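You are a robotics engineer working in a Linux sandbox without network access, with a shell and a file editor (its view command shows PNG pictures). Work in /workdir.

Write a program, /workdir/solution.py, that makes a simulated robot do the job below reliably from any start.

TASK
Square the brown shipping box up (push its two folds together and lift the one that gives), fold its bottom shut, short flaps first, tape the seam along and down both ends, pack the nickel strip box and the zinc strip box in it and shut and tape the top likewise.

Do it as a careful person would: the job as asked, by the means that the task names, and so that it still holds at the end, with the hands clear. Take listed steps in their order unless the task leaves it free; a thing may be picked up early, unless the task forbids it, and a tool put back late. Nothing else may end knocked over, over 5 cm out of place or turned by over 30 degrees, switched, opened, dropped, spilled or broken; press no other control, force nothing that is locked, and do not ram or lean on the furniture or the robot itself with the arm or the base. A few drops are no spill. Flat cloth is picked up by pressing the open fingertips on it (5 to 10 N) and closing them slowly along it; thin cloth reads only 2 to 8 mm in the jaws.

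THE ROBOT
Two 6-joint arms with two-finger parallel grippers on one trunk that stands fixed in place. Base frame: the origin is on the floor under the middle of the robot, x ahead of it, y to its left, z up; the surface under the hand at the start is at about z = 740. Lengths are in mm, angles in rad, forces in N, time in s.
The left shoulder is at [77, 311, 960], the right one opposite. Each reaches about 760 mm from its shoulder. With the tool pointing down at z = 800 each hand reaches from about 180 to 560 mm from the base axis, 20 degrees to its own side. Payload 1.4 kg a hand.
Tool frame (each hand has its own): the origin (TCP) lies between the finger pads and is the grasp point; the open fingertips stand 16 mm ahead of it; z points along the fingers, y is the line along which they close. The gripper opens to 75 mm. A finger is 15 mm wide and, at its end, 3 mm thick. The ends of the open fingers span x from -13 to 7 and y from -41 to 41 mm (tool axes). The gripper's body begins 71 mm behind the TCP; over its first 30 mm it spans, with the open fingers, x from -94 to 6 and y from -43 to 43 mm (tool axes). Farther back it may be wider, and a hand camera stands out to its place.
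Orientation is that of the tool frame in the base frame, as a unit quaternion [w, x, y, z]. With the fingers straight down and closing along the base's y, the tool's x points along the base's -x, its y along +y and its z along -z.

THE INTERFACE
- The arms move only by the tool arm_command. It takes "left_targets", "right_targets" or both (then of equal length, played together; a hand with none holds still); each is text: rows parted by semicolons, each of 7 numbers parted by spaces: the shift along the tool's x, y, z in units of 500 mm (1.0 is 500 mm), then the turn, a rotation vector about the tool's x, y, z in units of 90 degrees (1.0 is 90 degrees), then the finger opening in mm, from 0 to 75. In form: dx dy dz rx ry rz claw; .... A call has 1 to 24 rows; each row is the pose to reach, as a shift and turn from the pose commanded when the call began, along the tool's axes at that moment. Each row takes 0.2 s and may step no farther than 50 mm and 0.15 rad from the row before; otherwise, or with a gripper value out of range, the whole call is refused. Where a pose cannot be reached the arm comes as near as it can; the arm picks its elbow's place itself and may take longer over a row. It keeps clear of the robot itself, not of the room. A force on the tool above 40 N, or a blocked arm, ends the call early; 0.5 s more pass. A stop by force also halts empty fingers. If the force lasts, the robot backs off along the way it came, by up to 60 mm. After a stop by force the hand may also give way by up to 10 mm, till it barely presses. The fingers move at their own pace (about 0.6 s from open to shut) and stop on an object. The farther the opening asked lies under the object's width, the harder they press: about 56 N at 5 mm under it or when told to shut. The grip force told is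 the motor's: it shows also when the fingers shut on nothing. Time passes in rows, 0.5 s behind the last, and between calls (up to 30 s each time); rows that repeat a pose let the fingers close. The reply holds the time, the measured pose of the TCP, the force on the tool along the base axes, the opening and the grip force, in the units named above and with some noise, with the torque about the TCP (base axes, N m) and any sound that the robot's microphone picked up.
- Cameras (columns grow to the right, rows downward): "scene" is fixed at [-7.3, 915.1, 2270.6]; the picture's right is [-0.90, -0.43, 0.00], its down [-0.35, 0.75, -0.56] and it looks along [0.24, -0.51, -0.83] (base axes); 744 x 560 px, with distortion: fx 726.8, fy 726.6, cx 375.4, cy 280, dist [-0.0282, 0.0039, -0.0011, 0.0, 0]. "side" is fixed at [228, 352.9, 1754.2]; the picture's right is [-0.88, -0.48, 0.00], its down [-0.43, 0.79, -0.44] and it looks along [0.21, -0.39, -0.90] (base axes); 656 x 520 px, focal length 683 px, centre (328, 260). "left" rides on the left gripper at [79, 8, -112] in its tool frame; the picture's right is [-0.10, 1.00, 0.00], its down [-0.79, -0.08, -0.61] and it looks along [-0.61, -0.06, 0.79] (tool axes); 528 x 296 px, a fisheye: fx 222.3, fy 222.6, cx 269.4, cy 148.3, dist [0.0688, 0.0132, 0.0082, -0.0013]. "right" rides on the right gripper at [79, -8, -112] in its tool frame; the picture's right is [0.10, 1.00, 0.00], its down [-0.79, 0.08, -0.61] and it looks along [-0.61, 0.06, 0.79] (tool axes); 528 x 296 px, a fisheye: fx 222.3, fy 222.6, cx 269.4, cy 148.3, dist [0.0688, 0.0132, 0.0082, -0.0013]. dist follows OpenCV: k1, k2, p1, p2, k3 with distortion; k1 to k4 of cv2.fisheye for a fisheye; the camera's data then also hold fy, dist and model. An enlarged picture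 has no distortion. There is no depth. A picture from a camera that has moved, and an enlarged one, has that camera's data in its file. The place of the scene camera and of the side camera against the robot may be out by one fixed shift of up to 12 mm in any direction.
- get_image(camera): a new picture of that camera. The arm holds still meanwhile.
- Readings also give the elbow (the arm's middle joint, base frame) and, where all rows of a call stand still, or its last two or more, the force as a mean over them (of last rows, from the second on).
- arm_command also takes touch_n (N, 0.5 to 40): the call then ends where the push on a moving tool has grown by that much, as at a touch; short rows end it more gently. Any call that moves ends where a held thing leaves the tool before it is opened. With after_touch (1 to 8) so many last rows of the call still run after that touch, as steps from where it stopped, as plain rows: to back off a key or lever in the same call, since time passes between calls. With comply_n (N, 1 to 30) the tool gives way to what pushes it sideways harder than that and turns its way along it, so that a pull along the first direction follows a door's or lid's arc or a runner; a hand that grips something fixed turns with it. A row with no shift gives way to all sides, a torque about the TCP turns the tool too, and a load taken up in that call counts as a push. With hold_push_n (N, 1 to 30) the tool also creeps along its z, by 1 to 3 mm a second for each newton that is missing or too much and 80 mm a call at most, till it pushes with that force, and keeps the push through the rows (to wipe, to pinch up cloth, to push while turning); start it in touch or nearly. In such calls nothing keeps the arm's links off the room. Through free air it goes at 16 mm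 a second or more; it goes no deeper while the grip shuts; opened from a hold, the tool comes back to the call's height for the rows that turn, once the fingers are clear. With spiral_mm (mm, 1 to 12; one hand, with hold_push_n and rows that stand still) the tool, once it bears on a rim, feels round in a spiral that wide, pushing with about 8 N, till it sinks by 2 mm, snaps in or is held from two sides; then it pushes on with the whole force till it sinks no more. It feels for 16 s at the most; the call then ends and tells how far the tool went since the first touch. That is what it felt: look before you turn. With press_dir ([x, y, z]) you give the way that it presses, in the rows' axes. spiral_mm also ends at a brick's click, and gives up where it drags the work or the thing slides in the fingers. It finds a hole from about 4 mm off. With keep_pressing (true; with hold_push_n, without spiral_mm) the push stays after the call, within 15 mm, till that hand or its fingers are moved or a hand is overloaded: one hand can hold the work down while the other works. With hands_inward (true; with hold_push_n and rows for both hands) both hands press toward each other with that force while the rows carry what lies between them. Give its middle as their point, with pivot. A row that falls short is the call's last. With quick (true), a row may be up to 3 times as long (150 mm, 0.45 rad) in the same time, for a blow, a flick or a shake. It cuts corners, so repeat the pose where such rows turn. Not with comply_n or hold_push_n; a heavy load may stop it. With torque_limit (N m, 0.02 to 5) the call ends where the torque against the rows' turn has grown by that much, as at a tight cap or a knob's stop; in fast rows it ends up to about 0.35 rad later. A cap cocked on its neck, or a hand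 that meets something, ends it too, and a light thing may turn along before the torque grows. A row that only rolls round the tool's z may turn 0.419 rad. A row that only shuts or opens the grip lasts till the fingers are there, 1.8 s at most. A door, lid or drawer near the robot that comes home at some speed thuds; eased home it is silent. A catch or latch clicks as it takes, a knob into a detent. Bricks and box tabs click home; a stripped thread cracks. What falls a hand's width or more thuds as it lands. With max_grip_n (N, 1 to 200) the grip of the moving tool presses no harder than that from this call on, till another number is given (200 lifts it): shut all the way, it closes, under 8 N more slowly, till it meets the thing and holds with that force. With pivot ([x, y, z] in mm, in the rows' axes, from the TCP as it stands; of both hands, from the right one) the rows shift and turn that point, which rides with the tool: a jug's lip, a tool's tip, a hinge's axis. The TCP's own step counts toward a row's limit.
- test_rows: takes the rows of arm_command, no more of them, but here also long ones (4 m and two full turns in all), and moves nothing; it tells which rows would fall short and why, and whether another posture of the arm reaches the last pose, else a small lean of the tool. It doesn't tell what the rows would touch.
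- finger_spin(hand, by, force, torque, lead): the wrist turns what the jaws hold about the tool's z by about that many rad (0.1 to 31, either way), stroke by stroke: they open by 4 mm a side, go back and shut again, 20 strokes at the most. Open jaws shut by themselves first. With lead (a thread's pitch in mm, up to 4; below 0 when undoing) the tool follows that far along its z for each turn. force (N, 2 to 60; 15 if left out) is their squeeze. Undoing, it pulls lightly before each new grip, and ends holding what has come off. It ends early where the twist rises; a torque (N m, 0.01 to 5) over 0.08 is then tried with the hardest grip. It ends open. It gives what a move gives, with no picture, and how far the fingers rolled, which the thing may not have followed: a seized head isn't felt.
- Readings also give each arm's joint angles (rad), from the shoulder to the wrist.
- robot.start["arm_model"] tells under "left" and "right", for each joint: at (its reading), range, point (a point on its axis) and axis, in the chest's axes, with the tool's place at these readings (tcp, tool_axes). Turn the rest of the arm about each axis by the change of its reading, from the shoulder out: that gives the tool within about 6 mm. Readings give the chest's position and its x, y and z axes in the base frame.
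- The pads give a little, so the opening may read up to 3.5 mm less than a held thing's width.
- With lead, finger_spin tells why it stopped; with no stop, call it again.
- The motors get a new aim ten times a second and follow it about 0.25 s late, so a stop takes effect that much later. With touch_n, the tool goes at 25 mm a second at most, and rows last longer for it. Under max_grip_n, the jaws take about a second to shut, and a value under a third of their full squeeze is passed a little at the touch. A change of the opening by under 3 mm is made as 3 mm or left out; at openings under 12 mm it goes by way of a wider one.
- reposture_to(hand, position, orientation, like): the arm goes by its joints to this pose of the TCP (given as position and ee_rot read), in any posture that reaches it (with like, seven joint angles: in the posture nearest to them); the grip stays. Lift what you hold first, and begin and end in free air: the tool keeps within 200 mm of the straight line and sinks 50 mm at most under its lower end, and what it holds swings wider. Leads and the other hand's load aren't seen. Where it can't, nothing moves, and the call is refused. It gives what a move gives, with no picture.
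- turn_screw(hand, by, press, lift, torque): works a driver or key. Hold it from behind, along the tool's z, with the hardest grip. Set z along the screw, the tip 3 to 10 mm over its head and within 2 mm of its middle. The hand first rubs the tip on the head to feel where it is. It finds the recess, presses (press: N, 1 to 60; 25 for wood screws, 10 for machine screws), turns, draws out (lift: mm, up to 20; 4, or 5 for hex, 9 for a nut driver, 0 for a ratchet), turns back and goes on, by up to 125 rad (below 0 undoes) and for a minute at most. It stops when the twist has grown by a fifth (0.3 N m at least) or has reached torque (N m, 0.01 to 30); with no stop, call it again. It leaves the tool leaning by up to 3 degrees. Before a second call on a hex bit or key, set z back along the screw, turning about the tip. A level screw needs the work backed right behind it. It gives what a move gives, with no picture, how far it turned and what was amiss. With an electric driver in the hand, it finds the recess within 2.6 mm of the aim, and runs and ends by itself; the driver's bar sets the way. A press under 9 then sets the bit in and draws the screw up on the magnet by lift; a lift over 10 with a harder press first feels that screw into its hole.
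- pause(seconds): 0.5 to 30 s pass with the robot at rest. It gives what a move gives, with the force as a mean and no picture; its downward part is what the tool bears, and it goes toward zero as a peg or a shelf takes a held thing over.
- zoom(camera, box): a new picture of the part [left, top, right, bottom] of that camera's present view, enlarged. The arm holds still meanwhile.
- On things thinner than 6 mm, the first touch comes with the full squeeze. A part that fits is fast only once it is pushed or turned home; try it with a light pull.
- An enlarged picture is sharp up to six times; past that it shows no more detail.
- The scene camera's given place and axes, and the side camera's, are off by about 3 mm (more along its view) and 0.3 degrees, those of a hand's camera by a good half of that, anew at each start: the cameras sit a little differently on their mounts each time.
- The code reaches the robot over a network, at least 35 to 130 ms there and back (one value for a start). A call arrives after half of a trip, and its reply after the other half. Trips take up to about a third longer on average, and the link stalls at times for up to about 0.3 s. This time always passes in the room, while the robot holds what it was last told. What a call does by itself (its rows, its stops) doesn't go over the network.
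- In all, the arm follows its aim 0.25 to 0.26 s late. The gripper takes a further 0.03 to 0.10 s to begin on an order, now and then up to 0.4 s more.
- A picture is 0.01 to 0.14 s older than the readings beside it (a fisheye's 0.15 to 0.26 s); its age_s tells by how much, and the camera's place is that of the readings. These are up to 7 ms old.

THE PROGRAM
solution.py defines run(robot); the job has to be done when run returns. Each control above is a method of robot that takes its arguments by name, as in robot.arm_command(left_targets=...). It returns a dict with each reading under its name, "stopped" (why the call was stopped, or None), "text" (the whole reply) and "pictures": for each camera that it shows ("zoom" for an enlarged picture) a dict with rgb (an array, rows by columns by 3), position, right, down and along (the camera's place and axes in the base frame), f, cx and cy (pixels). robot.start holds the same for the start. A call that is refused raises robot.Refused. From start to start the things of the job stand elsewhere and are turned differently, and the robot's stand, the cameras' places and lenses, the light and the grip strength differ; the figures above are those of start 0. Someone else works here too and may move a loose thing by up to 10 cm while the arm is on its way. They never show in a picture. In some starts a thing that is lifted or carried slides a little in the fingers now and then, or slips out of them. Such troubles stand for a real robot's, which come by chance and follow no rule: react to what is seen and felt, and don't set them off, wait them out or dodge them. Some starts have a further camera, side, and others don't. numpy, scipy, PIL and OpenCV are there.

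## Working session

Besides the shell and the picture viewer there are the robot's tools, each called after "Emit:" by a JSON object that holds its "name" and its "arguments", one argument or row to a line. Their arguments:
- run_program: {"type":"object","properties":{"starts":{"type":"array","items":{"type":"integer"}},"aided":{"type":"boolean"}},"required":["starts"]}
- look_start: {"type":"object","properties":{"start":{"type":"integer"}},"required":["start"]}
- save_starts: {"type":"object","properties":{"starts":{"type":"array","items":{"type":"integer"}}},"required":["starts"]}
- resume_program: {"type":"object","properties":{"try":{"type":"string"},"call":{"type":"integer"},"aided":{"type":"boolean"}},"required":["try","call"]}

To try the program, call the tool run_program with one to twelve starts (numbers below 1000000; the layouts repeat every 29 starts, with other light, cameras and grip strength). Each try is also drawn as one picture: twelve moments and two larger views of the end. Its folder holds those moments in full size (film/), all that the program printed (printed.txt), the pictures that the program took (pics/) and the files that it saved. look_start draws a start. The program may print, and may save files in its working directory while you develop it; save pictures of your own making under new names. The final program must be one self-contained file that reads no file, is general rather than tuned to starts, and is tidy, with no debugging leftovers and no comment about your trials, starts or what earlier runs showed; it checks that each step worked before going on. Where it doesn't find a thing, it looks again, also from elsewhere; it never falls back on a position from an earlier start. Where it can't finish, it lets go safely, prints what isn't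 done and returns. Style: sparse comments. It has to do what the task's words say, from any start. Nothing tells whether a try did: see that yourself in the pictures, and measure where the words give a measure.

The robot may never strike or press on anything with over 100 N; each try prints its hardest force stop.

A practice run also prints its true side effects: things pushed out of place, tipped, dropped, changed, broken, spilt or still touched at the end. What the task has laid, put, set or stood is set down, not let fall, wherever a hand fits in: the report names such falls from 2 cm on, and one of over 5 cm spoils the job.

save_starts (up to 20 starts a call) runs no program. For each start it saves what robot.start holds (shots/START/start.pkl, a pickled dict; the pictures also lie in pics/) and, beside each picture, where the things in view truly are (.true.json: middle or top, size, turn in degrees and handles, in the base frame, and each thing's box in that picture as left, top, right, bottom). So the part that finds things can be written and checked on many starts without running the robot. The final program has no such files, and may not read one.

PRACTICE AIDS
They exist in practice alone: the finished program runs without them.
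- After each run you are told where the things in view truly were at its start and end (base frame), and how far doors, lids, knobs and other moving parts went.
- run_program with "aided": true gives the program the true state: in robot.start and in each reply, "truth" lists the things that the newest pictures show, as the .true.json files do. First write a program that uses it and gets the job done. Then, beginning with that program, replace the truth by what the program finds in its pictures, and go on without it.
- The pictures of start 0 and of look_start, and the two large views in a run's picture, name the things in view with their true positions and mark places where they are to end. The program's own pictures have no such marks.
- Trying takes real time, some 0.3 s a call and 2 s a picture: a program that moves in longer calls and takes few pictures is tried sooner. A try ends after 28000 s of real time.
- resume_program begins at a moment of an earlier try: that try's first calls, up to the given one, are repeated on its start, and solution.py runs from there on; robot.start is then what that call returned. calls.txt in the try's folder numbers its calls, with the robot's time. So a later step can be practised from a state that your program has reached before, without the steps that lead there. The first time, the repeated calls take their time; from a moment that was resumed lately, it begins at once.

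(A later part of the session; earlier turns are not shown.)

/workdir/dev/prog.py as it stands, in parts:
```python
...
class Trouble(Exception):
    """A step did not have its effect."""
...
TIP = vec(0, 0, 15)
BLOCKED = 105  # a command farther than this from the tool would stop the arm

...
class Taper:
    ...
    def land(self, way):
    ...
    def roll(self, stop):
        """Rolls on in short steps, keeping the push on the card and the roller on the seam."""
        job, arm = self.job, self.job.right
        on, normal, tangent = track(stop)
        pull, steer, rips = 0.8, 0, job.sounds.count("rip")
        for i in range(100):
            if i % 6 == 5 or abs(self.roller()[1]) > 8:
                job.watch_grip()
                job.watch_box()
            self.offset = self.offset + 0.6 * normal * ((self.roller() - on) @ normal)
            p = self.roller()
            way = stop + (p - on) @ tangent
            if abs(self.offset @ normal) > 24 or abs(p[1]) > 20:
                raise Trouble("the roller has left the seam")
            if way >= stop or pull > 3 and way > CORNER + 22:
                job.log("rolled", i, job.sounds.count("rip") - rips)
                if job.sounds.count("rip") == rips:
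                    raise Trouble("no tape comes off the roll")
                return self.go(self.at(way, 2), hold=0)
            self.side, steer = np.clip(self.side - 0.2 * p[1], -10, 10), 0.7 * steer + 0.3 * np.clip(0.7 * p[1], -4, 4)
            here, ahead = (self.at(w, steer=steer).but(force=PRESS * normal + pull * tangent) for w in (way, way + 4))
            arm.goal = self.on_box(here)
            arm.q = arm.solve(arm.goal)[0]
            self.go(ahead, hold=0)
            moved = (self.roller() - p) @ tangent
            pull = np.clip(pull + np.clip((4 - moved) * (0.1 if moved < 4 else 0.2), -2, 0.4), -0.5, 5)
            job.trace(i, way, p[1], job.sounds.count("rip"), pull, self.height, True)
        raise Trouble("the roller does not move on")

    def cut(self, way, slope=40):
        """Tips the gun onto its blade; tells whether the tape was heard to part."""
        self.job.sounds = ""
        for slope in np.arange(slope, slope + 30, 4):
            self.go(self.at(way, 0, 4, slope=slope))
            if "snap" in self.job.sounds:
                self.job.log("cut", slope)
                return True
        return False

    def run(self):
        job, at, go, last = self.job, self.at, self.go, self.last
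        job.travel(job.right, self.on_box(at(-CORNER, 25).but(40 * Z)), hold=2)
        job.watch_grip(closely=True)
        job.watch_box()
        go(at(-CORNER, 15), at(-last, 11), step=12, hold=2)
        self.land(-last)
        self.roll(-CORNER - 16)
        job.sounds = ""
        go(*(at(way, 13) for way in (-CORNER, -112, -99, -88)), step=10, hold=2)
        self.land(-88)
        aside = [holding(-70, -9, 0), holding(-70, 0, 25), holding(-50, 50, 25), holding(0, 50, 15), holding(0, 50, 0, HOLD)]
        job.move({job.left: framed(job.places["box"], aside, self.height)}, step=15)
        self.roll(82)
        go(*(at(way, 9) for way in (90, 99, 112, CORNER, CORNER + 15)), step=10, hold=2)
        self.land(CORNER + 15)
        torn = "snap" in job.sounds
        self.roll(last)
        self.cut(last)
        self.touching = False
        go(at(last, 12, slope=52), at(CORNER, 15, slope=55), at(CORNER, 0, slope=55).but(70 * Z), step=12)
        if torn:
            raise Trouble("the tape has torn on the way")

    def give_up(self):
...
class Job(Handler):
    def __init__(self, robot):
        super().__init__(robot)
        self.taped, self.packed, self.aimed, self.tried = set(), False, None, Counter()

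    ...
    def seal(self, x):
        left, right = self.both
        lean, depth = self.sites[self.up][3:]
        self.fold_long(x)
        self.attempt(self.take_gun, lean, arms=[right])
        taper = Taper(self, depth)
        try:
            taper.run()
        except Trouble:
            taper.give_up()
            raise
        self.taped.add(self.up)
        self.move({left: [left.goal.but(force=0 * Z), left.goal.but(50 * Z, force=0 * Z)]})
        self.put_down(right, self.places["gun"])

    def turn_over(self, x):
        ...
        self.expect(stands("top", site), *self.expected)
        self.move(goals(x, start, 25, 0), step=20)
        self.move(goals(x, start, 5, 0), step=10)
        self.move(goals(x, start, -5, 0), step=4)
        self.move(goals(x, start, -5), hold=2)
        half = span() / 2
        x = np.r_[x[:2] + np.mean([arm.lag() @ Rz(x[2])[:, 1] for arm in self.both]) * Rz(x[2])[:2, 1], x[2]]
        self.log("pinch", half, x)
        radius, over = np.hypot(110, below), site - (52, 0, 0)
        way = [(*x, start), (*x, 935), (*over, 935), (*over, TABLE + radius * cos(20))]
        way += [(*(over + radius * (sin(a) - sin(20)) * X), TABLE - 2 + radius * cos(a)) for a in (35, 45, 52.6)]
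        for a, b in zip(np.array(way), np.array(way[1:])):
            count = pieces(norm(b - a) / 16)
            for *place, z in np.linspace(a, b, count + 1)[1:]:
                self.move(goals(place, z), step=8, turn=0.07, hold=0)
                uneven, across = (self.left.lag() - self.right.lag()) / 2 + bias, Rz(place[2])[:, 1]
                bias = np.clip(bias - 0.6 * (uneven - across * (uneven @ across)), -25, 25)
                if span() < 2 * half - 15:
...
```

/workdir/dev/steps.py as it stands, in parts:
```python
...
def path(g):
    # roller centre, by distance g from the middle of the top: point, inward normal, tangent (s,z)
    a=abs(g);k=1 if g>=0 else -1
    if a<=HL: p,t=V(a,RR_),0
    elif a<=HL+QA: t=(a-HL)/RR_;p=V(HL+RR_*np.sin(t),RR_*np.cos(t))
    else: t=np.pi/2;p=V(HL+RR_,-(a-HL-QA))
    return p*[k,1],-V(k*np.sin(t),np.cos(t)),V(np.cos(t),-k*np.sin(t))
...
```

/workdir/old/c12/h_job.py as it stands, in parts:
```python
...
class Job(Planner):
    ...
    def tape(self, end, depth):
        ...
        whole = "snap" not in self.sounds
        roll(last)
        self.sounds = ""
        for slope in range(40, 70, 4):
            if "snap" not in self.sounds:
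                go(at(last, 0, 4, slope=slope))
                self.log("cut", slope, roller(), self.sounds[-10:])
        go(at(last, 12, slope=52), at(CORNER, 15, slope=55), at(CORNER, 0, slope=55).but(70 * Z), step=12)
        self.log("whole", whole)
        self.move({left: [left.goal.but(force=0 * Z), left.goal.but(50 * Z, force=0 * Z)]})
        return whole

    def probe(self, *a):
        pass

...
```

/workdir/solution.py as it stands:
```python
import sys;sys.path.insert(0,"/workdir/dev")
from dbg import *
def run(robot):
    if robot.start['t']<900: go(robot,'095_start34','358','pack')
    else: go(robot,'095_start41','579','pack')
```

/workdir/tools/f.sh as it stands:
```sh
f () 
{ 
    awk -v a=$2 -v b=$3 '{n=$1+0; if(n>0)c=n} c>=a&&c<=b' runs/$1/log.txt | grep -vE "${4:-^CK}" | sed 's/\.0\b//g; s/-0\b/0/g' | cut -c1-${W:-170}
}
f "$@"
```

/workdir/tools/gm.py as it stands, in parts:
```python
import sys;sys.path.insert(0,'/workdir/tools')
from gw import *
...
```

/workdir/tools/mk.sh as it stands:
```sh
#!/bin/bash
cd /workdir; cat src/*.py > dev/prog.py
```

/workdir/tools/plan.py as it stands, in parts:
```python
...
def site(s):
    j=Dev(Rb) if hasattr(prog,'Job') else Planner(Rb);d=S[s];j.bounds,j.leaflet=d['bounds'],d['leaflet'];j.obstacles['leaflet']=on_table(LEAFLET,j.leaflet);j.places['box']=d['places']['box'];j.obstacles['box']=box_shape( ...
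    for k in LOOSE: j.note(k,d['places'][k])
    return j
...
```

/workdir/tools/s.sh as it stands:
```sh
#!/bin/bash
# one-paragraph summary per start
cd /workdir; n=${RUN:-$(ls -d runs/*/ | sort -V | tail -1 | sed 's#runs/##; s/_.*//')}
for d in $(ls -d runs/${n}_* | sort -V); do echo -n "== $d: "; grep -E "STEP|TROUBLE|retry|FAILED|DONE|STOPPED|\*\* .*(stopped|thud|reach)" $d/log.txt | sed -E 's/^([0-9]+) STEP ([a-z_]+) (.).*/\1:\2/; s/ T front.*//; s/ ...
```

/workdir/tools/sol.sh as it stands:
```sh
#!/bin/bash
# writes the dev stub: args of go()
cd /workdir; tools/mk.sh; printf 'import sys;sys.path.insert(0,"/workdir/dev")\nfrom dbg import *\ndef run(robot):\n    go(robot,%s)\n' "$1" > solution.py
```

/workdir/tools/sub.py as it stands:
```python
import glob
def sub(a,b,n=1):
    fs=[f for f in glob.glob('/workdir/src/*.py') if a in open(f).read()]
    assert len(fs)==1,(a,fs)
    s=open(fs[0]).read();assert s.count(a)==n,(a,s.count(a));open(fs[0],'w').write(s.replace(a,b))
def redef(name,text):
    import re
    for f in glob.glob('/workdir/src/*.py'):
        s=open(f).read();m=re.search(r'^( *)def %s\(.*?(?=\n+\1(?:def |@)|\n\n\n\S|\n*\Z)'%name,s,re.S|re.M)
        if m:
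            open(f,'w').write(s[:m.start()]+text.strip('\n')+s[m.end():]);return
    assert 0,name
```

Emit:
{"name": "resume_program", "arguments": {
  "try": "095_start34",
  "call": 358,
  "aided": true
}}

```text
start 34: the program ran to its end; ended at 895 s after 115 calls; force stops 0; side effects: none; picture: runs/097_start34/film.png
truly, at the start (base frame, mm): brown shipping box middle [412.0, -162.0, 742.0], turned -74.0 degrees; nickel strip box middle [318.0, 72.0, 758.0], turned 49.0 degrees; brown shipping box inside top [374.0, -173.0, 813.0], turned -74.0 degrees; zinc strip box middle [506.0, 42.0, 758.0], turned 75.0 degrees; brown shipping box left bottom flap middle [329.0, -155.0, 748.0], turned to 0.0 degrees (shut 90.0, open 0.0); brown shipping box front bottom flap middle [334.0, -185.0, 742.0], turned to 0.0 degrees (shut 90.0, open 0.0); brown shipping box left wall middle [403.0, -133.0, 748.0], turned to 2.0 degrees (shut 90.0, open 0.0); brown shipping box back bottom flap middle [373.0, -319.0, 751.0], turned to 0.0 degrees (shut 90.0, open 0.0); brown shipping box back wall middle [451.0, -296.0, 751.0], turned to 178.0 degrees (shut 90.0, open 0.0); brown shipping box right bottom flap middle [386.0, -347.0, 744.0], turned to -0.0 degrees (shut 90.0, open 0.0); brown shipping box right wall middle [460.0, -325.0, 744.0], turned to 2.0 degrees (shut 90.0, open 0.0); brown shipping box left top flap middle [477.0, -111.0, 748.0], turned to 0.0 degrees (shut 90.0, open 0.0); brown shipping box front top flap middle [490.0, -139.0, 742.0], turned to 0.0 degrees (shut 90.0, open 0.0); brown shipping box back top flap middle [529.0, -273.0, 751.0], turned to 0.0 degrees (shut 90.0, open 0.0); brown shipping box right top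 flap middle [534.0, -303.0, 744.0], turned to -0.0 degrees (shut 90.0, open 0.0); box leaflet middle [673.0, -155.0, 873.0], turned -85.0 degrees
truly, at the end (base frame, mm): brown shipping box middle [373.0, -10.0, 787.0], turned -1.0 degrees; nickel strip box middle [331.0, 92.0, 758.0], turned 1.0 degrees; brown shipping box inside top [372.0, -82.0, 748.0], turned -1.0 degrees; zinc strip box middle [556.0, 119.0, 758.0], turned 91.0 degrees; brown shipping box back top flap middle [372.0, -154.0, 870.0], turned to -0.5 degrees (shut 90.0, open 0.0); brown shipping box left top flap middle [271.0, -80.0, 865.0], turned to 0.0 degrees (shut 90.0, open 0.0); brown shipping box back wall middle [372.0, -154.0, 788.0], turned to 90.7 degrees (shut 90.0, open 0.0); brown shipping box left wall middle [271.0, -81.0, 788.0], turned to 89.3 degrees (shut 90.0, open 0.0); brown shipping box right top flap middle [474.0, -83.0, 865.0], turned to 0.0 degrees (shut 90.0, open 0.0); brown shipping box back bottom flap middle [373.0, -118.0, 742.0], turned to 89.7 degrees (shut 90.0, open 0.0); brown shipping box front top flap middle [373.0, -10.0, 869.0], turned to 1.0 degrees (shut 90.0, open 0.0); red tape gun middle [448.0, -529.0, 769.0], turned 0.0 degrees; brown shipping box left bottom flap middle [306.0, -81.0, 746.0], turned to 89.8 degrees (shut 90.0, open 0.0); brown shipping box right wall middle [474.0, -83.0, 788.0], turned to 89.3 degrees (shut 90.0, open 0.0); brown shipping box right bottom flap middle [439.0, -83.0, 746.0], turned to 89.8 degrees (shut 90.0, open 0.0); brown shipping box front bottom flap middle [372.0, -46.0, 742.0], turned to 90.2 degrees (shut 90.0, open 0.0)
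truly, parts that move: brown shipping box left bottom flap turns from 90 (shut) to 0 (open) degrees: 0 at the start, 0 to 142.2 on the way, 89.8 at the end; brown shipping box front bottom flap turns from 90 (shut) to 0 (open) degrees: 0 at the start, -0.7 to 90.3 on the way, 90.2 at the end; brown shipping box left wall turns from 90 (shut) to 0 (open) degrees: 2 at the start, 2 to 135 on the way, 89.3 at the end; brown shipping box back bottom flap turns from 90 (shut) to 0 (open) degrees: 0 at the start, -3 to 90.4 on the way, 89.7 at the end; brown shipping box back wall turns from 90 (shut) to 0 (open) degrees: 178 at the start, 45 to 178 on the way, 90.7 at the end; brown shipping box right bottom flap turns from 90 (shut) to 0 (open) degrees: -0 at the start, -0 to 144.1 on the way, 89.8 at the end; brown shipping box right wall turns from 90 (shut) to 0 (open) degrees: 2 at the start, 2 to 135 on the way, 89.3 at the end; brown shipping box left top flap turns from 90 (shut) to 0 (open) degrees: 0 at the start, 0 to 0 on the way, 0 at the end
```

```bash
cd /workdir; d=$(ls -d runs/097*); tools/f.sh ${d#runs/} 358 400 "^CK|confirm"; head -24 $d/dev.txt
```

```text
365 box bottom (402.1,-151.9,-1.9,88.6,88.9,84.7,87.5,85.4) 0.83 285
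365 box bottom (402.2,-152,-1.9,88.7,73.3,84.6,77.1,84.9) 0.80 297
365 box bottom (402.2,-152.7,-2.2,88.8,18.3,78,43.5,78) 0.65 222
     T front(405,-82,856) yaw 178 tilt 90 shear 89 B 90/90/90/90 T 0/0/2/-1
365 STEP turn_over bottom
374 pinch 70.5 (402.1,-151.8,-1.9)
375 **  stopped in row 2 (left hand): the arm was blocked; the commanded pose is now the measured one
375 TROUBLE a move was stopped: stopped in row 2 (left hand): the arm was blocked; the commanded pose is now the measured one
386 box top (405.5,-131,0.6,85.9,-12.6,0.7,1.9,0.1) 0.32 126
386 box bottom (404.3,-146.9,-3.1,88.9,81.6,84.7,82.8,85.4) 0.76 265
     T front(408,-76,856) yaw 176 tilt 90 shear 89 B 90/90/90/90 T 0/0/1/-1
386 STEP turn_over bottom
395 pinch 69.9 (404.2,-147.7,-3.1)
396 **  stopped in row 2 (left hand): the arm was blocked; the commanded pose is now the measured one
396 TROUBLE a move was stopped: stopped in row 2 (left hand): the arm was blocked; the commanded pose is now the measured one
374 left 46 8.3 (-8,-36,26) (2.6,0.9,-2.6,-5.3,-3.8,2.5) (38,34,109,-10,65,50) step 45 6 
374 right 37 7.5 (-6,30,21) (2.8,-0.9,0.4,0.7,-6.9,2.3) (-11,30,116,30,43,1) step 31 6 
375 left 68 10.6 (-7,-34,58) (2.2,-3.1,-2.8,-3.2,-4.8,1.5) (38,34,109,-9,65,49) step 34 2 STOP
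375 right 38 7.9 (-3,26,28) (2.0,-1.2,-1.2,3.2,-7.4,0.3) (-11,28,114,33,43,1) step 24 2 
395 left 45 8.3 (-10,-36,26) (2.7,0.8,-2.2,-5.5,-4.0,2.6) (37,35,107,-9,64,47) step 44 6 
395 right 35 6.8 (-5,28,21) (2.7,-1.5,0.9,-0.2,-6.4,2.6) (-10,29,118,28,43,4) step 31 6 
396 left 65 9.7 (-9,-36,54) (2.7,-2.8,-2.7,-3.0,-4.2,2.2) (37,34,107,-7,64,47) step 31 2 STOP
396 right 36 7.2 (0,23,28) (1.8,-1.5,-1.2,2.4,-6.9,0.5) (-10,28,116,31,44,4) step 25 2 
416 left 46 8.6 (-8,-37,26) (2.8,0.9,-2.3,-5.9,-4.1,2.5) (36,35,107,-7,62,45) step 43 6 
417 left 64 9.5 (-9,-34,53) (2.5,-2.8,-2.9,-2.1,-4.7,1.7) (36,34,107,-6,62,45) step 30 2 STOP
417 right 37 7.4 (-0,23,28) (1.8,-1.8,-0.7,1.5,-7.0,0.8) (-9,27,118,28,44,6) step 25 2 
437 left 44 8.4 (-9,-36,23) (2.7,1.1,-2.2,-5.7,-4.4,2.5) (35,36,105,-5,61,43) step 42 6 
438 left 60 8.8 (-12,-32,49) (2.5,-2.8,-2.5,-1.6,-4.8,2.0) (35,35,105,-4,61,43) step 30 2 
439 left 58 8.4 (-14,-33,46) (2.7,-2.4,-2.5,-1.8,-4.4,2.4) (35,33,104,-1,61,43) step 16 3 
439 right 35 6.8 (1,21,28) (1.6,-1.9,-1.1,1.4,-6.4,1.1) (-8,24,119,28,44,9) step 13 3 
440 left 59 8.6 (-12,-32,48) (2.6,-2.4,-2.7,-2.1,-4.3,2.4) (36,31,104,1,61,43) step 14 2 
441 left 60 9.3 (-11,-31,50) (2.4,-2.5,-2.6,-2.7,-4.6,2.0) (36,30,102,5,61,43) step 15 2 
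441 right 35 6.8 (-3,21,28) (1.6,-1.7,-1.0,1.9,-6.4,1.1) (-8,20,116,33,44,9) step 14 2 
442 left 58 9.4 (-11,-30,49) (2.2,-2.3,-2.6,-2.9,-4.7,1.7) (36,28,100,9,61,43) step 15 2 
443 left 58 9.7 (-11,-29,50) (2.2,-2.5,-2.3,-3.2,-4.8,1.4) (35,27,98,12,60,43) step 14 2 
444 left 59 9.7 (-12,-28,50) (2.2,-2.5,-2.4,-3.2,-4.8,1.4) (35,26,96,15,60,43) step 14 2 
444 right 35 6.7 (-5,22,27) (1.7,-1.6,-1.0,2.1,-6.2,1.1) (-9,15,111,42,44,9) step 14 2 
445 left 56 9.4 (-13,-27,48) (2.1,-2.1,-2.5,-3.0,-4.8,1.4) (35,25,94,18,60,43) step 14 2 
445 right 36 6.6 (-6,22,28) (1.7,-1.8,-1.0,2.1,-6.2,1.2) (-9,14,109,45,44,9) step 14 2 
```

Emit:
{"name": "resume_program", "arguments": {
  "try": "095_start41",
  "call": 579,
  "aided": true
}}

```text
start 41: the program ran to its end; ended at 1621 s after 283 calls; force stops 0; side effects: none; picture: runs/098_start41/film.png
truly, at the start (base frame, mm): brown shipping box middle [350.0, -5.0, 742.0], turned -90.0 degrees; nickel strip box middle [296.0, 288.0, 758.0], turned -137.0 degrees; brown shipping box inside top [310.0, -5.0, 813.0], turned -90.0 degrees; zinc strip box middle [416.0, 156.0, 758.0], turned -145.0 degrees; brown shipping box front bottom flap middle [269.0, -5.0, 742.0], turned to 0.0 degrees (shut 90.0, open 0.0); brown shipping box left bottom flap middle [273.0, 25.0, 748.0], turned to 0.0 degrees (shut 90.0, open 0.0); brown shipping box left wall middle [350.0, 25.0, 748.0], turned to 2.0 degrees (shut 90.0, open 0.0); brown shipping box back bottom flap middle [269.0, -145.0, 751.0], turned to 0.0 degrees (shut 90.0, open 0.0); brown shipping box back wall middle [350.0, -145.0, 751.0], turned to 178.0 degrees (shut 90.0, open 0.0); brown shipping box right bottom flap middle [273.0, -175.0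, 744.0], turned to -0.0 degrees (shut 90.0, open 0.0); brown shipping box right wall middle [350.0, -175.0, 744.0], turned to 2.0 degrees (shut 90.0, open 0.0); brown shipping box left top flap middle [427.0, 25.0, 748.0], turned to 0.0 degrees (shut 90.0, open 0.0); brown shipping box front top flap middle [431.0, -5.0, 742.0], turned to 0.0 degrees (shut 90.0, open 0.0); brown shipping box back top flap middle [431.0, -145.0, 751.0], turned to 0.0 degrees (shut 90.0, open 0.0); brown shipping box right top flap middle [428.0, -175.0, 744.0], turned to -0.0 degrees (shut 90.0, open 0.0); red tape gun middle [389.0, -388.0, 769.0], turned 5.0 degrees
truly, at the end (base frame, mm): brown shipping box middle [414.0, -16.0, 787.0], turned 9.0 degrees; nickel strip box middle [461.0, -73.0, 765.0], turned 108.0 degrees; zinc strip box middle [393.0, -89.0, 765.0], turned 97.0 degrees; red tape gun middle [399.0, -384.0, 769.0], turned 5.0 degrees; brown shipping box left top flap middle [361.0, -98.0, 829.0], turned to 89.9 degrees (shut 90.0, open 0.0); brown shipping box back top flap middle [432.0, -123.0, 833.0], turned to 90.0 degrees (shut 90.0, open 0.0); brown shipping box left wall middle [325.0, -103.0, 787.0], turned to 89.8 degrees (shut 90.0, open 0.0); brown shipping box back wall middle [437.0, -158.0, 787.0], turned to 90.2 degrees (shut 90.0, open 0.0); brown shipping box front top flap middle [420.0, -51.0, 833.0], turned to 90.2 degrees (shut 90.0, open 0.0); brown shipping box left bottom flap middle [361.0, -98.0, 745.0], turned to 89.7 degrees (shut 90.0, open 0.0); brown shipping box back bottom flap middle [432.0, -123.0, 742.0], turned to 90.0 degrees (shut 90.0, open 0.0); brown shipping box right top flap middle [491.0, -77.0, 829.0], turned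 to 89.9 degrees (shut 90.0, open 0.0); brown shipping box front bottom flap middle [420.0, -52.0, 742.0], turned to 90.0 degrees (shut 90.0, open 0.0); brown shipping box right wall middle [527.0, -71.0, 787.0], turned to 89.8 degrees (shut 90.0, open 0.0)
truly, parts that move: brown shipping box front bottom flap turns from 90 (shut) to 0 (open) degrees: 0 at the start, -1.5 to 90.3 on the way, 90 at the end; brown shipping box left bottom flap turns from 90 (shut) to 0 (open) degrees: 0 at the start, 0 to 140.9 on the way, 89.7 at the end; brown shipping box left wall turns from 90 (shut) to 0 (open) degrees: 2 at the start, 2 to 135 on the way, 89.8 at the end; brown shipping box back bottom flap turns from 90 (shut) to 0 (open) degrees: 0 at the start, -2.5 to 90.4 on the way, 90 at the end; brown shipping box back wall turns from 90 (shut) to 0 (open) degrees: 178 at the start, 45 to 178 on the way, 90.2 at the end; brown shipping box right bottom flap turns from 90 (shut) to 0 (open) degrees: -0 at the start, -0 to 143.5 on the way, 89.7 at the end; brown shipping box right wall turns from 90 (shut) to 0 (open) degrees: 2 at the start, 2 to 135 on the way, 89.8 at the end; brown shipping box left top flap turns from 90 (shut) to 0 (open) degrees: 0 at the start, 0 to 129.3 on the way, 89.9 at the end
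```

```bash
cd /workdir; d=$(ls -d runs/098*); tools/s.sh; grep -B5 STOP $d/dev.txt | head -20; echo; grep left $d/dev.txt | sort -k3 -n -r | head -6;  grep right $d/dev.txt | sort -k3 -n -r | head -8; grep -E "box top|T front" $d/log.txt | cut -c1-100 | tail -8
```

```text
== runs/098_start41: 586:shift_box|602:shift_box|618:seal|639 **  stopped in row 8 (left hand): the arm was blocked (hand on something outside); |639 TROUBLE a move was stopped: stopped in row 8 (left hand): the arm was blocked (hand on something outside);|650:seal|661 **  stopped in row 8 (left hand): the arm was blocked (hand on something outside); |661 TROUBLE a move was stopped: stopped in row 8 (left hand): the arm was blocked (hand on something outside);|672:seal|DONE|
626 right 37 7.5 (-22,29,4) (3.1,0.9,0.9,1.9,-5.4,0.1) (3,33,91,49,43,-2) step 11 6 
635 left 66 11.1 (-26,30,-53) (-0.0,3.2,2.6,5.0,3.7,-1.0) (34,37,103,0,69,59) step 121 15 
635 right 40 6.6 (-7,-17,-35) (-0.3,2.5,1.9,-1.2,6.1,-1.2) (8,36,99,32,44,5) step 93 15 
638 left 85 14.7 (-33,40,-67) (-0.4,3.9,3.2,8.0,2.9,-1.8) (39,39,111,-17,61,66) step 133 10 
639 left 110 19.5 (-41,54,-86) (-0.6,4.8,3.7,11.5,4.8,-2.8) (39,39,111,-18,60,67) step 19 8 STOP
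639 right 18 3.1 (5,-6,16) (-0.6,-2.5,-0.6,0.8,0.8,-1.0) (8,32,94,42,44,5) step 101 8 
657 left 63 9.7 (-22,26,-53) (0.1,3.6,2.9,2.5,4.0,-0.5) (33,37,102,3,67,57) step 113 13 
657 right 37 5.8 (-3,-13,-35) (0.0,2.7,1.7,-2.6,5.7,-0.8) (8,35,101,31,44,7) step 78 13 
660 left 83 14.3 (-29,41,-66) (-0.7,3.6,3.5,7.4,3.8,-1.8) (39,39,111,-15,58,64) step 130 10 
661 left 108 20.1 (-38,55,-85) (-0.7,4.6,3.5,12.3,6.1,-3.1) (39,39,111,-18,58,65) step 22 8 STOP

639 left 110 19.5 (-41,54,-86) (-0.6,4.8,3.7,11.5,4.8,-2.8) (39,39,111,-18,60,67) step 19 8 STOP
661 left 108 20.1 (-38,55,-85) (-0.7,4.6,3.5,12.3,6.1,-3.1) (39,39,111,-18,58,65) step 22 8 STOP
705 left 102 18.8 (-24,54,-83) (-1.1,4.8,3.0,9.8,8.5,-2.6) (38,39,111,-15,57,63) step 9 2 
704 left 102 18.7 (-33,51,-82) (-0.6,4.9,3.1,10.4,6.9,-2.6) (38,39,111,-15,57,63) step 7 2 
683 left 102 18.3 (-38,49,-80) (-0.4,4.9,3.3,10.3,5.5,-2.4) (38,39,111,-15,57,63) step 23 8 
730 left 101 18.5 (-38,49,-80) (-0.3,4.7,3.2,10.8,5.9,-2.6) (38,39,111,-15,57,63) step 0 3 
718 right 49 13.9 (-26,3,42) (0.6,-4.0,1.7,10.3,-6.6,4.5) (7,45,66,57,23,84) step 5 1 
719 right 48 13.6 (-25,3,40) (0.5,-3.9,1.7,10.0,-6.6,4.2) (7,45,66,58,22,84) step 4 1 
716 right 48 14.1 (-26,4,40) (0.7,-4.2,2.5,9.3,-6.7,5.0) (7,47,64,58,23,84) step 4 1 
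703 right 48 7.8 (-4,1,48) (-0.0,-4.1,-0.3,-1.5,-4.2,-0.7) (8,53,57,60,25,86) step 4 2 
722 right 46 6.9 (-2,5,45) (0.5,-3.4,-1.9,-1.9,-2.8,1.0) (7,44,66,56,25,84) step 27 4 
717 right 46 14.5 (-24,4,39) (0.6,-3.2,0.8,10.6,-6.6,4.8) (7,45,66,57,23,84) step 3 1 
715 right 46 14.4 (-26,4,38) (0.7,-3.8,2.2,9.7,-6.6,4.8) (7,47,64,58,23,84) step 5 1 
710 right 45 14.5 (-24,3,38) (0.5,-3.4,1.6,10.4,-6.4,4.7) (7,49,62,59,24,85) step 3 1 
672 box top (428.9,-90.3,10.3,90.9,53.3,78.0,44.9,78.0) 0.94 323
672 box top (428.9,-90.3,10.3,90.9,52.8,78.0,44.3,77.5) 0.94 327
     T front(414,-19,787) yaw 11.0 tilt 90 shear 90 B 90/90/90/90 T 87/87/42/52
841 box top (426.4,-85.1,8.8,90.5,85.6,84.0,85.5,84.6) 0.89 272
841 box top (427.0,-82.9,8.8,90.5,68.3,83.0,74.3,84.0) 0.86 282
841 box top (426.5,-84.7,8.8,90.5,27.6,78.0,28.8,78.0) 0.72 261
     T front(414,-16,787) yaw 9.0 tilt 90 shear 90 B 90/90/90/90 T 90/90/90/90
DONE T front(414,-16,787) yaw 9.0 tilt 90 shear 90 B 90/90/90/90 T 90/90/90/90
```

```bash
cd /workdir; cat > /tmp/e6.py <<'E'
import sys;sys.path.insert(0,'/workdir/tools')
from sub import *
sub('BLOCKED = 105 ','BLOCKED = 95 ')
sub('''        radius, over = np.hypot(110, below), site - (52, 0, 0)
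        way = [(*x, start), (*x, 935), (*over, 935),''','''        radius, over, middle = np.hypot(110, below), site - (52, 0, 0), (x[0], site[1], site[2])
        way = [(*x, start), (*middle, start), (*middle, 935), (*over, 935),''')
sub('''                job.log("rolled", i, job.sounds.count("rip") - rips)
                if job.sounds.count("rip") == rips:
                    raise Trouble("no tape comes off the roll")
                return self.go(self.at(way, 2), hold=0)''','''                job.log("rolled", i, job.sounds.count("rip") - rips, way, job.probe(self.height))
                self.go(self.at(way, 2), hold=0)
                return job.sounds.count("rip") > rips''')
sub('''keeping the push on the card and the roller on the seam."""''','''pressing and steering; tells whether tape was heard to come off the roll."""''')
sub('''        self.land(-last)
        self.roll(-CORNER - 16)
        job.sounds = ""''','''        job.sounds = ""
        self.land(-last)
        if not self.roll(-CORNER - 16) and "rip" not in job.sounds:
            raise Trouble("the tape does not stick to the box")
        job.sounds = ""''')
sub('''        self.roll(82)
''','''        if not self.roll(82):
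            raise Trouble("no tape comes off the roll")
''')
sub('''        torn = "snap" in job.sounds
        self.roll(last)
''','''        whole = "snap" not in job.sounds
        whole &= self.roll(last)
''')
sub('''        if torn:
            raise Trouble("the tape has torn on the way")
''','''        return whole
''')
sub('''    def run(self):
        job, at''','''    def run(self):
        """Tells whether the tape went all the way in one piece."""
        job, at''')
sub('''            taper.run()
''','''            whole = taper.run()
''')
sub('''        self.taped.add(self.up)
''','''        self.log("whole", whole)
        if whole or self.up in self.patched:
            self.taped.add(self.up)
        self.patched.add(self.up)
''')
sub('self.taped, self.packed, self.aimed, self.tried = set(), False, None, Counter()','self.taped, self.patched, self.packed, self.aimed, self.tried = set(), set(), False, None, Counter()')
E
python3 /tmp/e6.py; tools/sol.sh ""; sed -i 's/STEP|TROUBLE|retry/whole False|STEP|TROUBLE|retry/' tools/s.sh
```

```text
(no output)
```

Emit:
{"name": "run_program", "arguments": {
  "starts": [58,59,60,62,64,65,66,67,68,69,71,72],
  "aided": true
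}}

```text
start 58: the program ran to its end; ended at 1265 s after 679 calls; force stops 0; side effects: none; picture: runs/099_start58/film.png
truly, at the start (base frame, mm): brown shipping box middle [479.0, -93.0, 742.0], turned -98.0 degrees; nickel strip box middle [347.0, 118.0, 758.0], turned 106.0 degrees; brown shipping box inside top [440.0, -88.0, 813.0], turned -98.0 degrees; zinc strip box middle [541.0, 119.0, 758.0], turned 28.0 degrees; brown shipping box back bottom flap middle [380.0, -221.0, 751.0], turned to 0.0 degrees (shut 90.0, open 0.0); brown shipping box right bottom flap middle [380.0, -251.0, 744.0], turned to -0.0 degrees (shut 90.0, open 0.0); brown shipping box front bottom flap middle [399.0, -82.0, 742.0], turned to 0.0 degrees (shut 90.0, open 0.0); brown shipping box left bottom flap middle [407.0, -53.0, 748.0], turned to 0.0 degrees (shut 90.0, open 0.0); brown shipping box back wall middle [461.0, -232.0, 751.0], turned to 178.0 degrees (shut 90.0, open 0.0); brown shipping box right wall middle [457.0, -262.0, 744.0], turned to 2.0 degrees (shut 90.0, open 0.0); brown shipping box left wall middle [483.0, -63.0, 748.0], turned to 2.0 degrees (shut 90.0, open 0.0); brown shipping box back top flap middle [542.0, -242.0, 751.0], turned to 0.0 degrees (shut 90.0, open 0.0); brown shipping box right top flap middle [534.0, -272.0, 744.0], turned to -0.0 degrees (shut 90.0, open 0.0); brown shipping box left top flap middle [560.0, -73.0, 748.0], turned to 0.0 degrees (shut 90.0, open 0.0); brown shipping box front top flap middle [560.0, -104.0, 742.0], turned to 0.0 degrees (shut 90.0, open 0.0)
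truly, at the end (base frame, mm): brown shipping box middle [441.0, -67.0, 787.0], turned 3.0 degrees; nickel strip box middle [465.0, -127.0, 764.0], turned 93.0 degrees; brown shipping box inside top [445.0, -139.0, 748.0], turned 3.0 degrees; zinc strip box middle [409.0, -138.0, 765.0], turned -89.0 degrees; brown shipping box left top flap middle [379.0, -143.0, 829.0], turned to 90.0 degrees (shut 90.0, open 0.0); brown shipping box back top flap middle [447.0, -175.0, 833.0], turned to 90.0 degrees (shut 90.0, open 0.0); brown shipping box left wall middle [343.0, -145.0, 787.0], turned to 89.9 degrees (shut 90.0, open 0.0); brown shipping box back wall middle [449.0, -211.0, 787.0], turned to 90.1 degrees (shut 90.0, open 0.0); brown shipping box front top flap middle [443.0, -103.0, 833.0], turned to 90.3 degrees (shut 90.0, open 0.0); brown shipping box left bottom flap middle [379.0, -143.0, 745.0], turned to 89.7 degrees (shut 90.0, open 0.0); brown shipping box right top flap middle [511.0, -135.0, 829.0], turned to 90.0 degrees (shut 90.0, open 0.0); brown shipping box back bottom flap middle [447.0, -175.0, 742.0], turned to 90.0 degrees (shut 90.0, open 0.0); brown shipping box front bottom flap middle [443.0, -103.0, 742.0], turned to 90.0 degrees (shut 90.0, open 0.0); red tape gun middle [579.0, -474.0, 769.0], turned 6.0 degrees
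truly, parts that move: brown shipping box back bottom flap turns from 90 (shut) to 0 (open) degrees: 0 at the start, -2.4 to 90.4 on the way, 90 at the end; brown shipping box right bottom flap turns from 90 (shut) to 0 (open) degrees: -0 at the start, -0 to 143.8 on the way, 89.7 at the end; brown shipping box front bottom flap turns from 90 (shut) to 0 (open) degrees: 0 at the start, -0.3 to 90.3 on the way, 90 at the end; brown shipping box left bottom flap turns from 90 (shut) to 0 (open) degrees: 0 at the start, 0 to 141.9 on the way, 89.7 at the end; brown shipping box back wall turns from 90 (shut) to 0 (open) degrees: 178 at the start, 45 to 178 on the way, 90.1 at the end; brown shipping box right wall turns from 90 (shut) to 0 (open) degrees: 2 at the start, 2 to 135 on the way, 89.9 at the end; brown shipping box left wall turns from 90 (shut) to 0 (open) degrees: 2 at the start, 2 to 135 on the way, 89.9 at the end; brown shipping box back top flap turns from 90 (shut) to 0 (open) degrees: 0 at the start, -2 to 90.3 on the way, 90 at the end

start 59: the program ran to its end; ended at 1556 s after 805 calls; force stops 0; side effects: ct gun is still touched; picture: runs/099_start59/film.png
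truly, at the start (base frame, mm): brown shipping box middle [293.0, -8.0, 742.0], turned -67.0 degrees; nickel strip box middle [236.0, 174.0, 758.0], turned -59.0 degrees; brown shipping box inside top [257.0, -24.0, 813.0], turned -67.0 degrees; zinc strip box middle [372.0, 180.0, 758.0], turned -52.0 degrees; brown shipping box front bottom flap middle [219.0, -40.0, 742.0], turned to 0.0 degrees (shut 90.0, open 0.0); brown shipping box left bottom flap middle [210.0, -11.0, 748.0], turned to 0.0 degrees (shut 90.0, open 0.0); brown shipping box back bottom flap middle [274.0, -169.0, 751.0], turned to 0.0 degrees (shut 90.0, open 0.0); brown shipping box left wall middle [282.0, 19.0, 748.0], turned to 2.0 degrees (shut 90.0, open 0.0); brown shipping box back wall middle [349.0, -137.0, 751.0], turned to 178.0 degrees (shut 90.0, open 0.0); brown shipping box front top flap middle [368.0, 24.0, 742.0], turned to 0.0 degrees (shut 90.0, open 0.0); brown shipping box left top flap middle [353.0, 50.0, 748.0], turned to 0.0 degrees (shut 90.0, open 0.0); brown shipping box back top flap middle [423.0, -105.0, 751.0], turned to 0.0 degrees (shut 90.0, open 0.0); red tape gun middle [375.0, -344.0, 769.0], turned 6.0 degrees; box leaflet middle [654.0, -86.0, 873.0], turned -92.0 degrees
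truly, at the end (base frame, mm): brown shipping box middle [376.0, 27.0, 787.0], turned 18.0 degrees; nickel strip box middle [427.0, -28.0, 765.0], turned 106.0 degrees; brown shipping box inside top [398.0, -41.0, 748.0], turned 18.0 degrees; zinc strip box middle [363.0, -44.0, 765.0], turned -75.0 degrees; red tape gun middle [351.0, -313.0, 1011.0], turned -1.0 degrees; brown shipping box left top flap middle [335.0, -62.0, 829.0], turned to 89.7 degrees (shut 90.0, open 0.0); brown shipping box back top flap middle [409.0, -76.0, 833.0], turned to 90.0 degrees (shut 90.0, open 0.0); brown shipping box back wall middle [420.0, -110.0, 787.0], turned to 90.1 degrees (shut 90.0, open 0.0); brown shipping box left wall middle [301.0, -72.0, 787.0], turned to 89.9 degrees (shut 90.0, open 0.0); brown shipping box left bottom flap middle [335.0, -62.0, 745.0], turned to 89.7 degrees (shut 90.0, open 0.0); brown shipping box front top flap middle [387.0, -7.0, 833.0], turned to 90.0 degrees (shut 90.0, open 0.0); brown shipping box back bottom flap middle [409.0, -76.0, 742.0], turned to 90.0 degrees (shut 90.0, open 0.0); brown shipping box front bottom flap middle [387.0, -7.0, 742.0], turned to 90.0 degrees (shut 90.0, open 0.0)
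truly, parts that move: brown shipping box front bottom flap turns from 90 (shut) to 0 (open) degrees: 0 at the start, -1.1 to 90.3 on the way, 90 at the end; brown shipping box left bottom flap turns from 90 (shut) to 0 (open) degrees: 0 at the start, 0 to 142 on the way, 89.7 at the end; brown shipping box back bottom flap turns from 90 (shut) to 0 (open) degrees: 0 at the start, -4.1 to 90.4 on the way, 90 at the end; brown shipping box left wall turns from 90 (shut) to 0 (open) degrees: 2 at the start, 2 to 135 on the way, 89.9 at the end; brown shipping box back wall turns from 90 (shut) to 0 (open) degrees: 178 at the start, 45 to 178 on the way, 90.1 at the end; brown shipping box front top flap turns from 90 (shut) to 0 (open) degrees: 0 at the start, -1.9 to 90.3 on the way, 90 at the end; brown shipping box left top flap turns from 90 (shut) to 0 (open) degrees: 0 at the start, 0 to 129.4 on the way, 89.7 at the end; brown shipping box back top flap turns from 90 (shut) to 0 (open) degrees: 0 at the start, -1.8 to 90.3 on the way, 90 at the end

start 60: the program ran to its end; ended at 1445 s after 733 calls; force stops 0; side effects: none; picture: runs/099_start60/film.png
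truly, at the start (base frame, mm): brown shipping box middle [377.0, -64.0, 742.0], turned -62.0 degrees; nickel strip box middle [370.0, 113.0, 758.0], turned 147.0 degrees; brown shipping box inside top [342.0, -83.0, 813.0], turned -62.0 degrees; zinc strip box middle [560.0, 111.0, 758.0], turned 104.0 degrees; brown shipping box left bottom flap middle [295.0, -74.0, 748.0], turned to 0.0 degrees (shut 90.0, open 0.0); brown shipping box front bottom flap middle [305.0, -102.0, 742.0], turned to 0.0 degrees (shut 90.0, open 0.0); brown shipping box left wall middle [363.0, -38.0, 748.0], turned to 2.0 degrees (shut 90.0, open 0.0); brown shipping box back bottom flap middle [371.0, -226.0, 751.0], turned to 0.0 degrees (shut 90.0, open 0.0); brown shipping box back wall middle [443.0, -188.0, 751.0], turned to 178.0 degrees (shut 90.0, open 0.0); brown shipping box right bottom flap middle [388.0, -251.0, 744.0], turned to -0.0 degrees (shut 90.0, open 0.0); brown shipping box left top flap middle [432.0, -1.0, 748.0], turned to 0.0 degrees (shut 90.0, open 0.0); brown shipping box front top flap middle [449.0, -26.0, 742.0], turned to 0.0 degrees (shut 90.0, open 0.0); brown shipping box right wall middle [457.0, -215.0, 744.0], turned to 2.0 degrees (shut 90.0, open 0.0); brown shipping box back top flap middle [514.0, -150.0, 751.0], turned to 0.0 degrees (shut 90.0, open 0.0); brown shipping box right top flap middle [525.0, -178.0, 744.0], turned to -0.0 degrees (shut 90.0, open 0.0); red tape gun middle [519.0, -381.0, 769.0], turned 0.0 degrees
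truly, at the end (base frame, mm): brown shipping box middle [427.0, -52.0, 787.0], turned 5.0 degrees; nickel strip box middle [454.0, -111.0, 764.0], turned 95.0 degrees; zinc strip box middle [399.0, -123.0, 765.0], turned -85.0 degrees; brown shipping box left top flap middle [367.0, -129.0, 829.0], turned to 90.0 degrees (shut 90.0, open 0.0); brown shipping box back top flap middle [436.0, -160.0, 833.0], turned to 90.1 degrees (shut 90.0, open 0.0); brown shipping box left wall middle [331.0, -132.0, 787.0], turned to 89.8 degrees (shut 90.0, open 0.0); brown shipping box back wall middle [439.0, -196.0, 787.0], turned to 90.2 degrees (shut 90.0, open 0.0); brown shipping box front top flap middle [430.0, -88.0, 833.0], turned to 90.3 degrees (shut 90.0, open 0.0); brown shipping box left bottom flap middle [367.0, -129.0, 745.0], turned to 89.7 degrees (shut 90.0, open 0.0); brown shipping box right top flap middle [499.0, -119.0, 829.0], turned to 90.0 degrees (shut 90.0, open 0.0); brown shipping box back bottom flap middle [436.0, -160.0, 742.0], turned to 90.0 degrees (shut 90.0, open 0.0); red tape gun middle [543.0, -385.0, 769.0], turned -1.0 degrees; brown shipping box front bottom flap middle [430.0, -88.0, 742.0], turned to 90.0 degrees (shut 90.0, open 0.0)
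truly, parts that move: brown shipping box left bottom flap turns from 90 (shut) to 0 (open) degrees: 0 at the start, 0 to 141.9 on the way, 89.7 at the end; brown shipping box front bottom flap turns from 90 (shut) to 0 (open) degrees: 0 at the start, -0.9 to 90.3 on the way, 90 at the end; brown shipping box left wall turns from 90 (shut) to 0 (open) degrees: 2 at the start, 2 to 135 on the way, 89.8 at the end; brown shipping box back bottom flap turns from 90 (shut) to 0 (open) degrees: 0 at the start, -3.1 to 90.3 on the way, 90 at the end; brown shipping box back wall turns from 90 (shut) to 0 (open) degrees: 178 at the start, 45 to 178 on the way, 90.2 at the end; brown shipping box right bottom flap turns from 90 (shut) to 0 (open) degrees: -0 at the start, -0 to 143.7 on the way, 89.7 at the end; brown shipping box left top flap turns from 90 (shut) to 0 (open) degrees: 0 at the start, 0 to 129.4 on the way, 90 at the end; brown shipping box front top flap turns from 90 (shut) to 0 (open) degrees: 0 at the start, -2 to 90.3 on the way, 90.3 at the end

start 62: the program ran to its end; ended at 2136 s after 994 calls; force stops 0; side effects: none; picture: runs/099_start62/film.png
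truly, at the start (base frame, mm): brown shipping box middle [284.0, -54.0, 742.0], turned -93.0 degrees; nickel strip box middle [266.0, 149.0, 758.0], turned -128.0 degrees; brown shipping box inside top [245.0, -52.0, 813.0], turned -93.0 degrees; zinc strip box middle [485.0, 115.0, 758.0], turned 0.0 degrees; brown shipping box left top flap middle [363.0, -28.0, 748.0], turned to 0.0 degrees (shut 90.0, open 0.0); brown shipping box front top flap middle [365.0, -59.0, 742.0], turned to 0.0 degrees (shut 90.0, open 0.0); brown shipping box left wall middle [286.0, -24.0, 748.0], turned to 2.0 degrees (shut 90.0, open 0.0); brown shipping box back top flap middle [358.0, -198.0, 751.0], turned to 0.0 degrees (shut 90.0, open 0.0); brown shipping box back wall middle [277.0, -194.0, 751.0], turned to 178.0 degrees (shut 90.0, open 0.0); brown shipping box left bottom flap middle [208.0, -21.0, 748.0], turned to 0.0 degrees (shut 90.0, open 0.0); brown shipping box front bottom flap middle [203.0, -50.0, 742.0], turned to 0.0 degrees (shut 90.0, open 0.0); brown shipping box right top flap middle [353.0, -228.0, 744.0], turned to -0.0 degrees (shut 90.0, open 0.0); brown shipping box right wall middle [276.0, -224.0, 744.0], turned to 2.0 degrees (shut 90.0, open 0.0); brown shipping box back bottom flap middle [196.0, -190.0, 751.0], turned to 0.0 degrees (shut 90.0, open 0.0); brown shipping box right bottom flap middle [198.0, -220.0, 744.0], turned to -0.0 degrees (shut 90.0, open 0.0); box leaflet middle [657.0, -122.0, 873.0], turned -90.0 degrees
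truly, at the end (base frame, mm): brown shipping box middle [374.0, 159.0, 787.0], turned 10.0 degrees; nickel strip box middle [398.0, 98.0, 764.0], turned 100.0 degrees; brown shipping box inside top [387.0, 88.0, 748.0], turned 10.0 degrees; zinc strip box middle [346.0, 87.0, 765.0], turned 100.0 degrees; brown shipping box front top flap middle [379.0, 131.0, 855.0], turned to 52.1 degrees (shut 90.0, open 0.0); brown shipping box left top flap middle [322.0, 77.0, 831.0], turned to 87.2 degrees (shut 90.0, open 0.0); brown shipping box right top flap middle [453.0, 100.0, 831.0], turned to 87.3 degrees (shut 90.0, open 0.0); brown shipping box left wall middle [287.0, 71.0, 787.0], turned to 89.5 degrees (shut 90.0, open 0.0); brown shipping box back top flap middle [395.0, 46.0, 855.0], turned to 52.9 degrees (shut 90.0, open 0.0); brown shipping box front bottom flap middle [380.0, 124.0, 742.0], turned to 90.0 degrees (shut 90.0, open 0.0); red tape gun middle [523.0, -422.0, 769.0], turned 14.0 degrees; brown shipping box left bottom flap middle [322.0, 77.0, 745.0], turned to 89.7 degrees (shut 90.0, open 0.0); brown shipping box back wall middle [400.0, 18.0, 787.0], turned to 90.5 degrees (shut 90.0, open 0.0); brown shipping box back bottom flap middle [394.0, 53.0, 742.0], turned to 90.0 degrees (shut 90.0, open 0.0)
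truly, parts that move: brown shipping box left top flap turns from 90 (shut) to 0 (open) degrees: 0 at the start, 0 to 129.4 on the way, 87.2 at the end; brown shipping box front top flap turns from 90 (shut) to 0 (open) degrees: 0 at the start, -1.7 to 90.3 on the way, 52.1 at the end; brown shipping box left wall turns from 90 (shut) to 0 (open) degrees: 2 at the start, 2 to 135 on the way, 89.5 at the end; brown shipping box back top flap turns from 90 (shut) to 0 (open) degrees: 0 at the start, -2.3 to 90.4 on the way, 52.9 at the end; brown shipping box back wall turns from 90 (shut) to 0 (open) degrees: 178 at the start, 45 to 178 on the way, 90.5 at the end; brown shipping box left bottom flap turns from 90 (shut) to 0 (open) degrees: 0 at the start, 0 to 142.4 on the way, 89.7 at the end; brown shipping box front bottom flap turns from 90 (shut) to 0 (open) degrees: 0 at the start, -1 to 90.3 on the way, 90 at the end; brown shipping box right top flap turns from 90 (shut) to 0 (open) degrees: -0 at the start, -0 to 129.3 on the way, 87.3 at the end

start 64: the program ran to its end; ended at 1372 s after 731 calls; force stops 0; side effects: none; picture: runs/099_start64/film.png
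truly, at the start (base frame, mm): brown shipping box middle [519.0, -44.0, 742.0], turned -117.0 degrees; nickel strip box middle [376.0, 110.0, 758.0], turned -90.0 degrees; brown shipping box inside top [484.0, -26.0, 813.0], turned -117.0 degrees; zinc strip box middle [595.0, 261.0, 758.0], turned 125.0 degrees; brown shipping box back bottom flap middle [384.0, -132.0, 751.0], turned to 0.0 degrees (shut 90.0, open 0.0); brown shipping box right bottom flap middle [374.0, -161.0, 744.0], turned to -0.0 degrees (shut 90.0, open 0.0); brown shipping box back wall middle [457.0, -169.0, 751.0], turned to 178.0 degrees (shut 90.0, open 0.0); brown shipping box right wall middle [443.0, -196.0, 744.0], turned to 2.0 degrees (shut 90.0, open 0.0); brown shipping box front bottom flap middle [447.0, -7.0, 742.0], turned to 0.0 degrees (shut 90.0, open 0.0); brown shipping box left bottom flap middle [464.0, 18.0, 748.0], turned to 0.0 degrees (shut 90.0, open 0.0); brown shipping box back top flap middle [529.0, -205.0, 751.0], turned to 0.0 degrees (shut 90.0, open 0.0); brown shipping box right top flap middle [512.0, -230.0, 744.0], turned to -0.0 degrees (shut 90.0, open 0.0); brown shipping box left wall middle [533.0, -17.0, 748.0], turned to 2.0 degrees (shut 90.0, open 0.0); brown shipping box front top flap middle [592.0, -80.0, 742.0], turned to 0.0 degrees (shut 90.0, open 0.0); brown shipping box left top flap middle [602.0, -52.0, 748.0], turned to 0.0 degrees (shut 90.0, open 0.0); red tape gun middle [484.0, -377.0, 769.0], turned -5.0 degrees
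truly, at the end (base frame, mm): brown shipping box middle [435.0, -57.0, 787.0], turned 4.0 degrees; nickel strip box middle [475.0, -122.0, 765.0], turned -87.0 degrees; brown shipping box inside top [441.0, -128.0, 748.0], turned 4.0 degrees; zinc strip box middle [421.0, -127.0, 764.0], turned 94.0 degrees; brown shipping box left top flap middle [375.0, -133.0, 829.0], turned to 89.9 degrees (shut 90.0, open 0.0); brown shipping box back top flap middle [444.0, -165.0, 833.0], turned to 90.1 degrees (shut 90.0, open 0.0); brown shipping box left wall middle [339.0, -136.0, 787.0], turned to 89.9 degrees (shut 90.0, open 0.0); brown shipping box back wall middle [446.0, -200.0, 787.0], turned to 90.1 degrees (shut 90.0, open 0.0); brown shipping box front top flap middle [438.0, -92.0, 833.0], turned to 90.2 degrees (shut 90.0, open 0.0); red tape gun middle [495.0, -377.0, 769.0], turned -5.0 degrees; brown shipping box left bottom flap middle [375.0, -133.0, 745.0], turned to 89.7 degrees (shut 90.0, open 0.0); brown shipping box back bottom flap middle [444.0, -165.0, 742.0], turned to 90.0 degrees (shut 90.0, open 0.0); brown shipping box front bottom flap middle [438.0, -92.0, 742.0], turned to 90.0 degrees (shut 90.0, open 0.0)
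truly, parts that move: brown shipping box back bottom flap turns from 90 (shut) to 0 (open) degrees: 0 at the start, -3.4 to 90.4 on the way, 90 at the end; brown shipping box right bottom flap turns from 90 (shut) to 0 (open) degrees: -0 at the start, -0 to 143.5 on the way, 89.7 at the end; brown shipping box back wall turns from 90 (shut) to 0 (open) degrees: 178 at the start, 45 to 178 on the way, 90.1 at the end; brown shipping box right wall turns from 90 (shut) to 0 (open) degrees: 2 at the start, 2 to 135 on the way, 89.9 at the end; brown shipping box front bottom flap turns from 90 (shut) to 0 (open) degrees: 0 at the start, -0.1 to 90.4 on the way, 90 at the end; brown shipping box left bottom flap turns from 90 (shut) to 0 (open) degrees: 0 at the start, 0 to 142.8 on the way, 89.7 at the end; brown shipping box back top flap turns from 90 (shut) to 0 (open) degrees: 0 at the start, -2.1 to 90.3 on the way, 90.1 at the end; brown shipping box right top flap turns from 90 (shut) to 0 (open) degrees: -0 at the start, -0 to 129.3 on the way, 89.9 at the end

start 65: the program ran to its end; ended at 1657 s after 798 calls; force stops 1, the hardest at 40 N; side effects: none; picture: runs/099_start65/film.png
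truly, at the start (base frame, mm): brown shipping box middle [410.0, -128.0, 742.0], turned -73.0 degrees; nickel strip box middle [425.0, 120.0, 758.0], turned -4.0 degrees; brown shipping box inside top [372.0, -140.0, 813.0], turned -73.0 degrees; zinc strip box middle [568.0, 70.0, 758.0], turned -123.0 degrees; brown shipping box left bottom flap middle [327.0, -123.0, 748.0], turned to 0.0 degrees (shut 90.0, open 0.0); brown shipping box front bottom flap middle [332.0, -153.0, 742.0], turned to 0.0 degrees (shut 90.0, open 0.0); brown shipping box left wall middle [401.0, -100.0, 748.0], turned to 2.0 degrees (shut 90.0, open 0.0); brown shipping box back bottom flap middle [374.0, -286.0, 751.0], turned to 0.0 degrees (shut 90.0, open 0.0); brown shipping box back wall middle [452.0, -262.0, 751.0], turned to 178.0 degrees (shut 90.0, open 0.0); brown shipping box left top flap middle [475.0, -76.0, 748.0], turned to 0.0 degrees (shut 90.0, open 0.0); brown shipping box right bottom flap middle [387.0, -314.0, 744.0], turned to -0.0 degrees (shut 90.0, open 0.0); brown shipping box front top flap middle [488.0, -104.0, 742.0], turned to 0.0 degrees (shut 90.0, open 0.0); brown shipping box right wall middle [461.0, -291.0, 744.0], turned to 2.0 degrees (shut 90.0, open 0.0); brown shipping box back top flap middle [530.0, -237.0, 751.0], turned to 0.0 degrees (shut 90.0, open 0.0)
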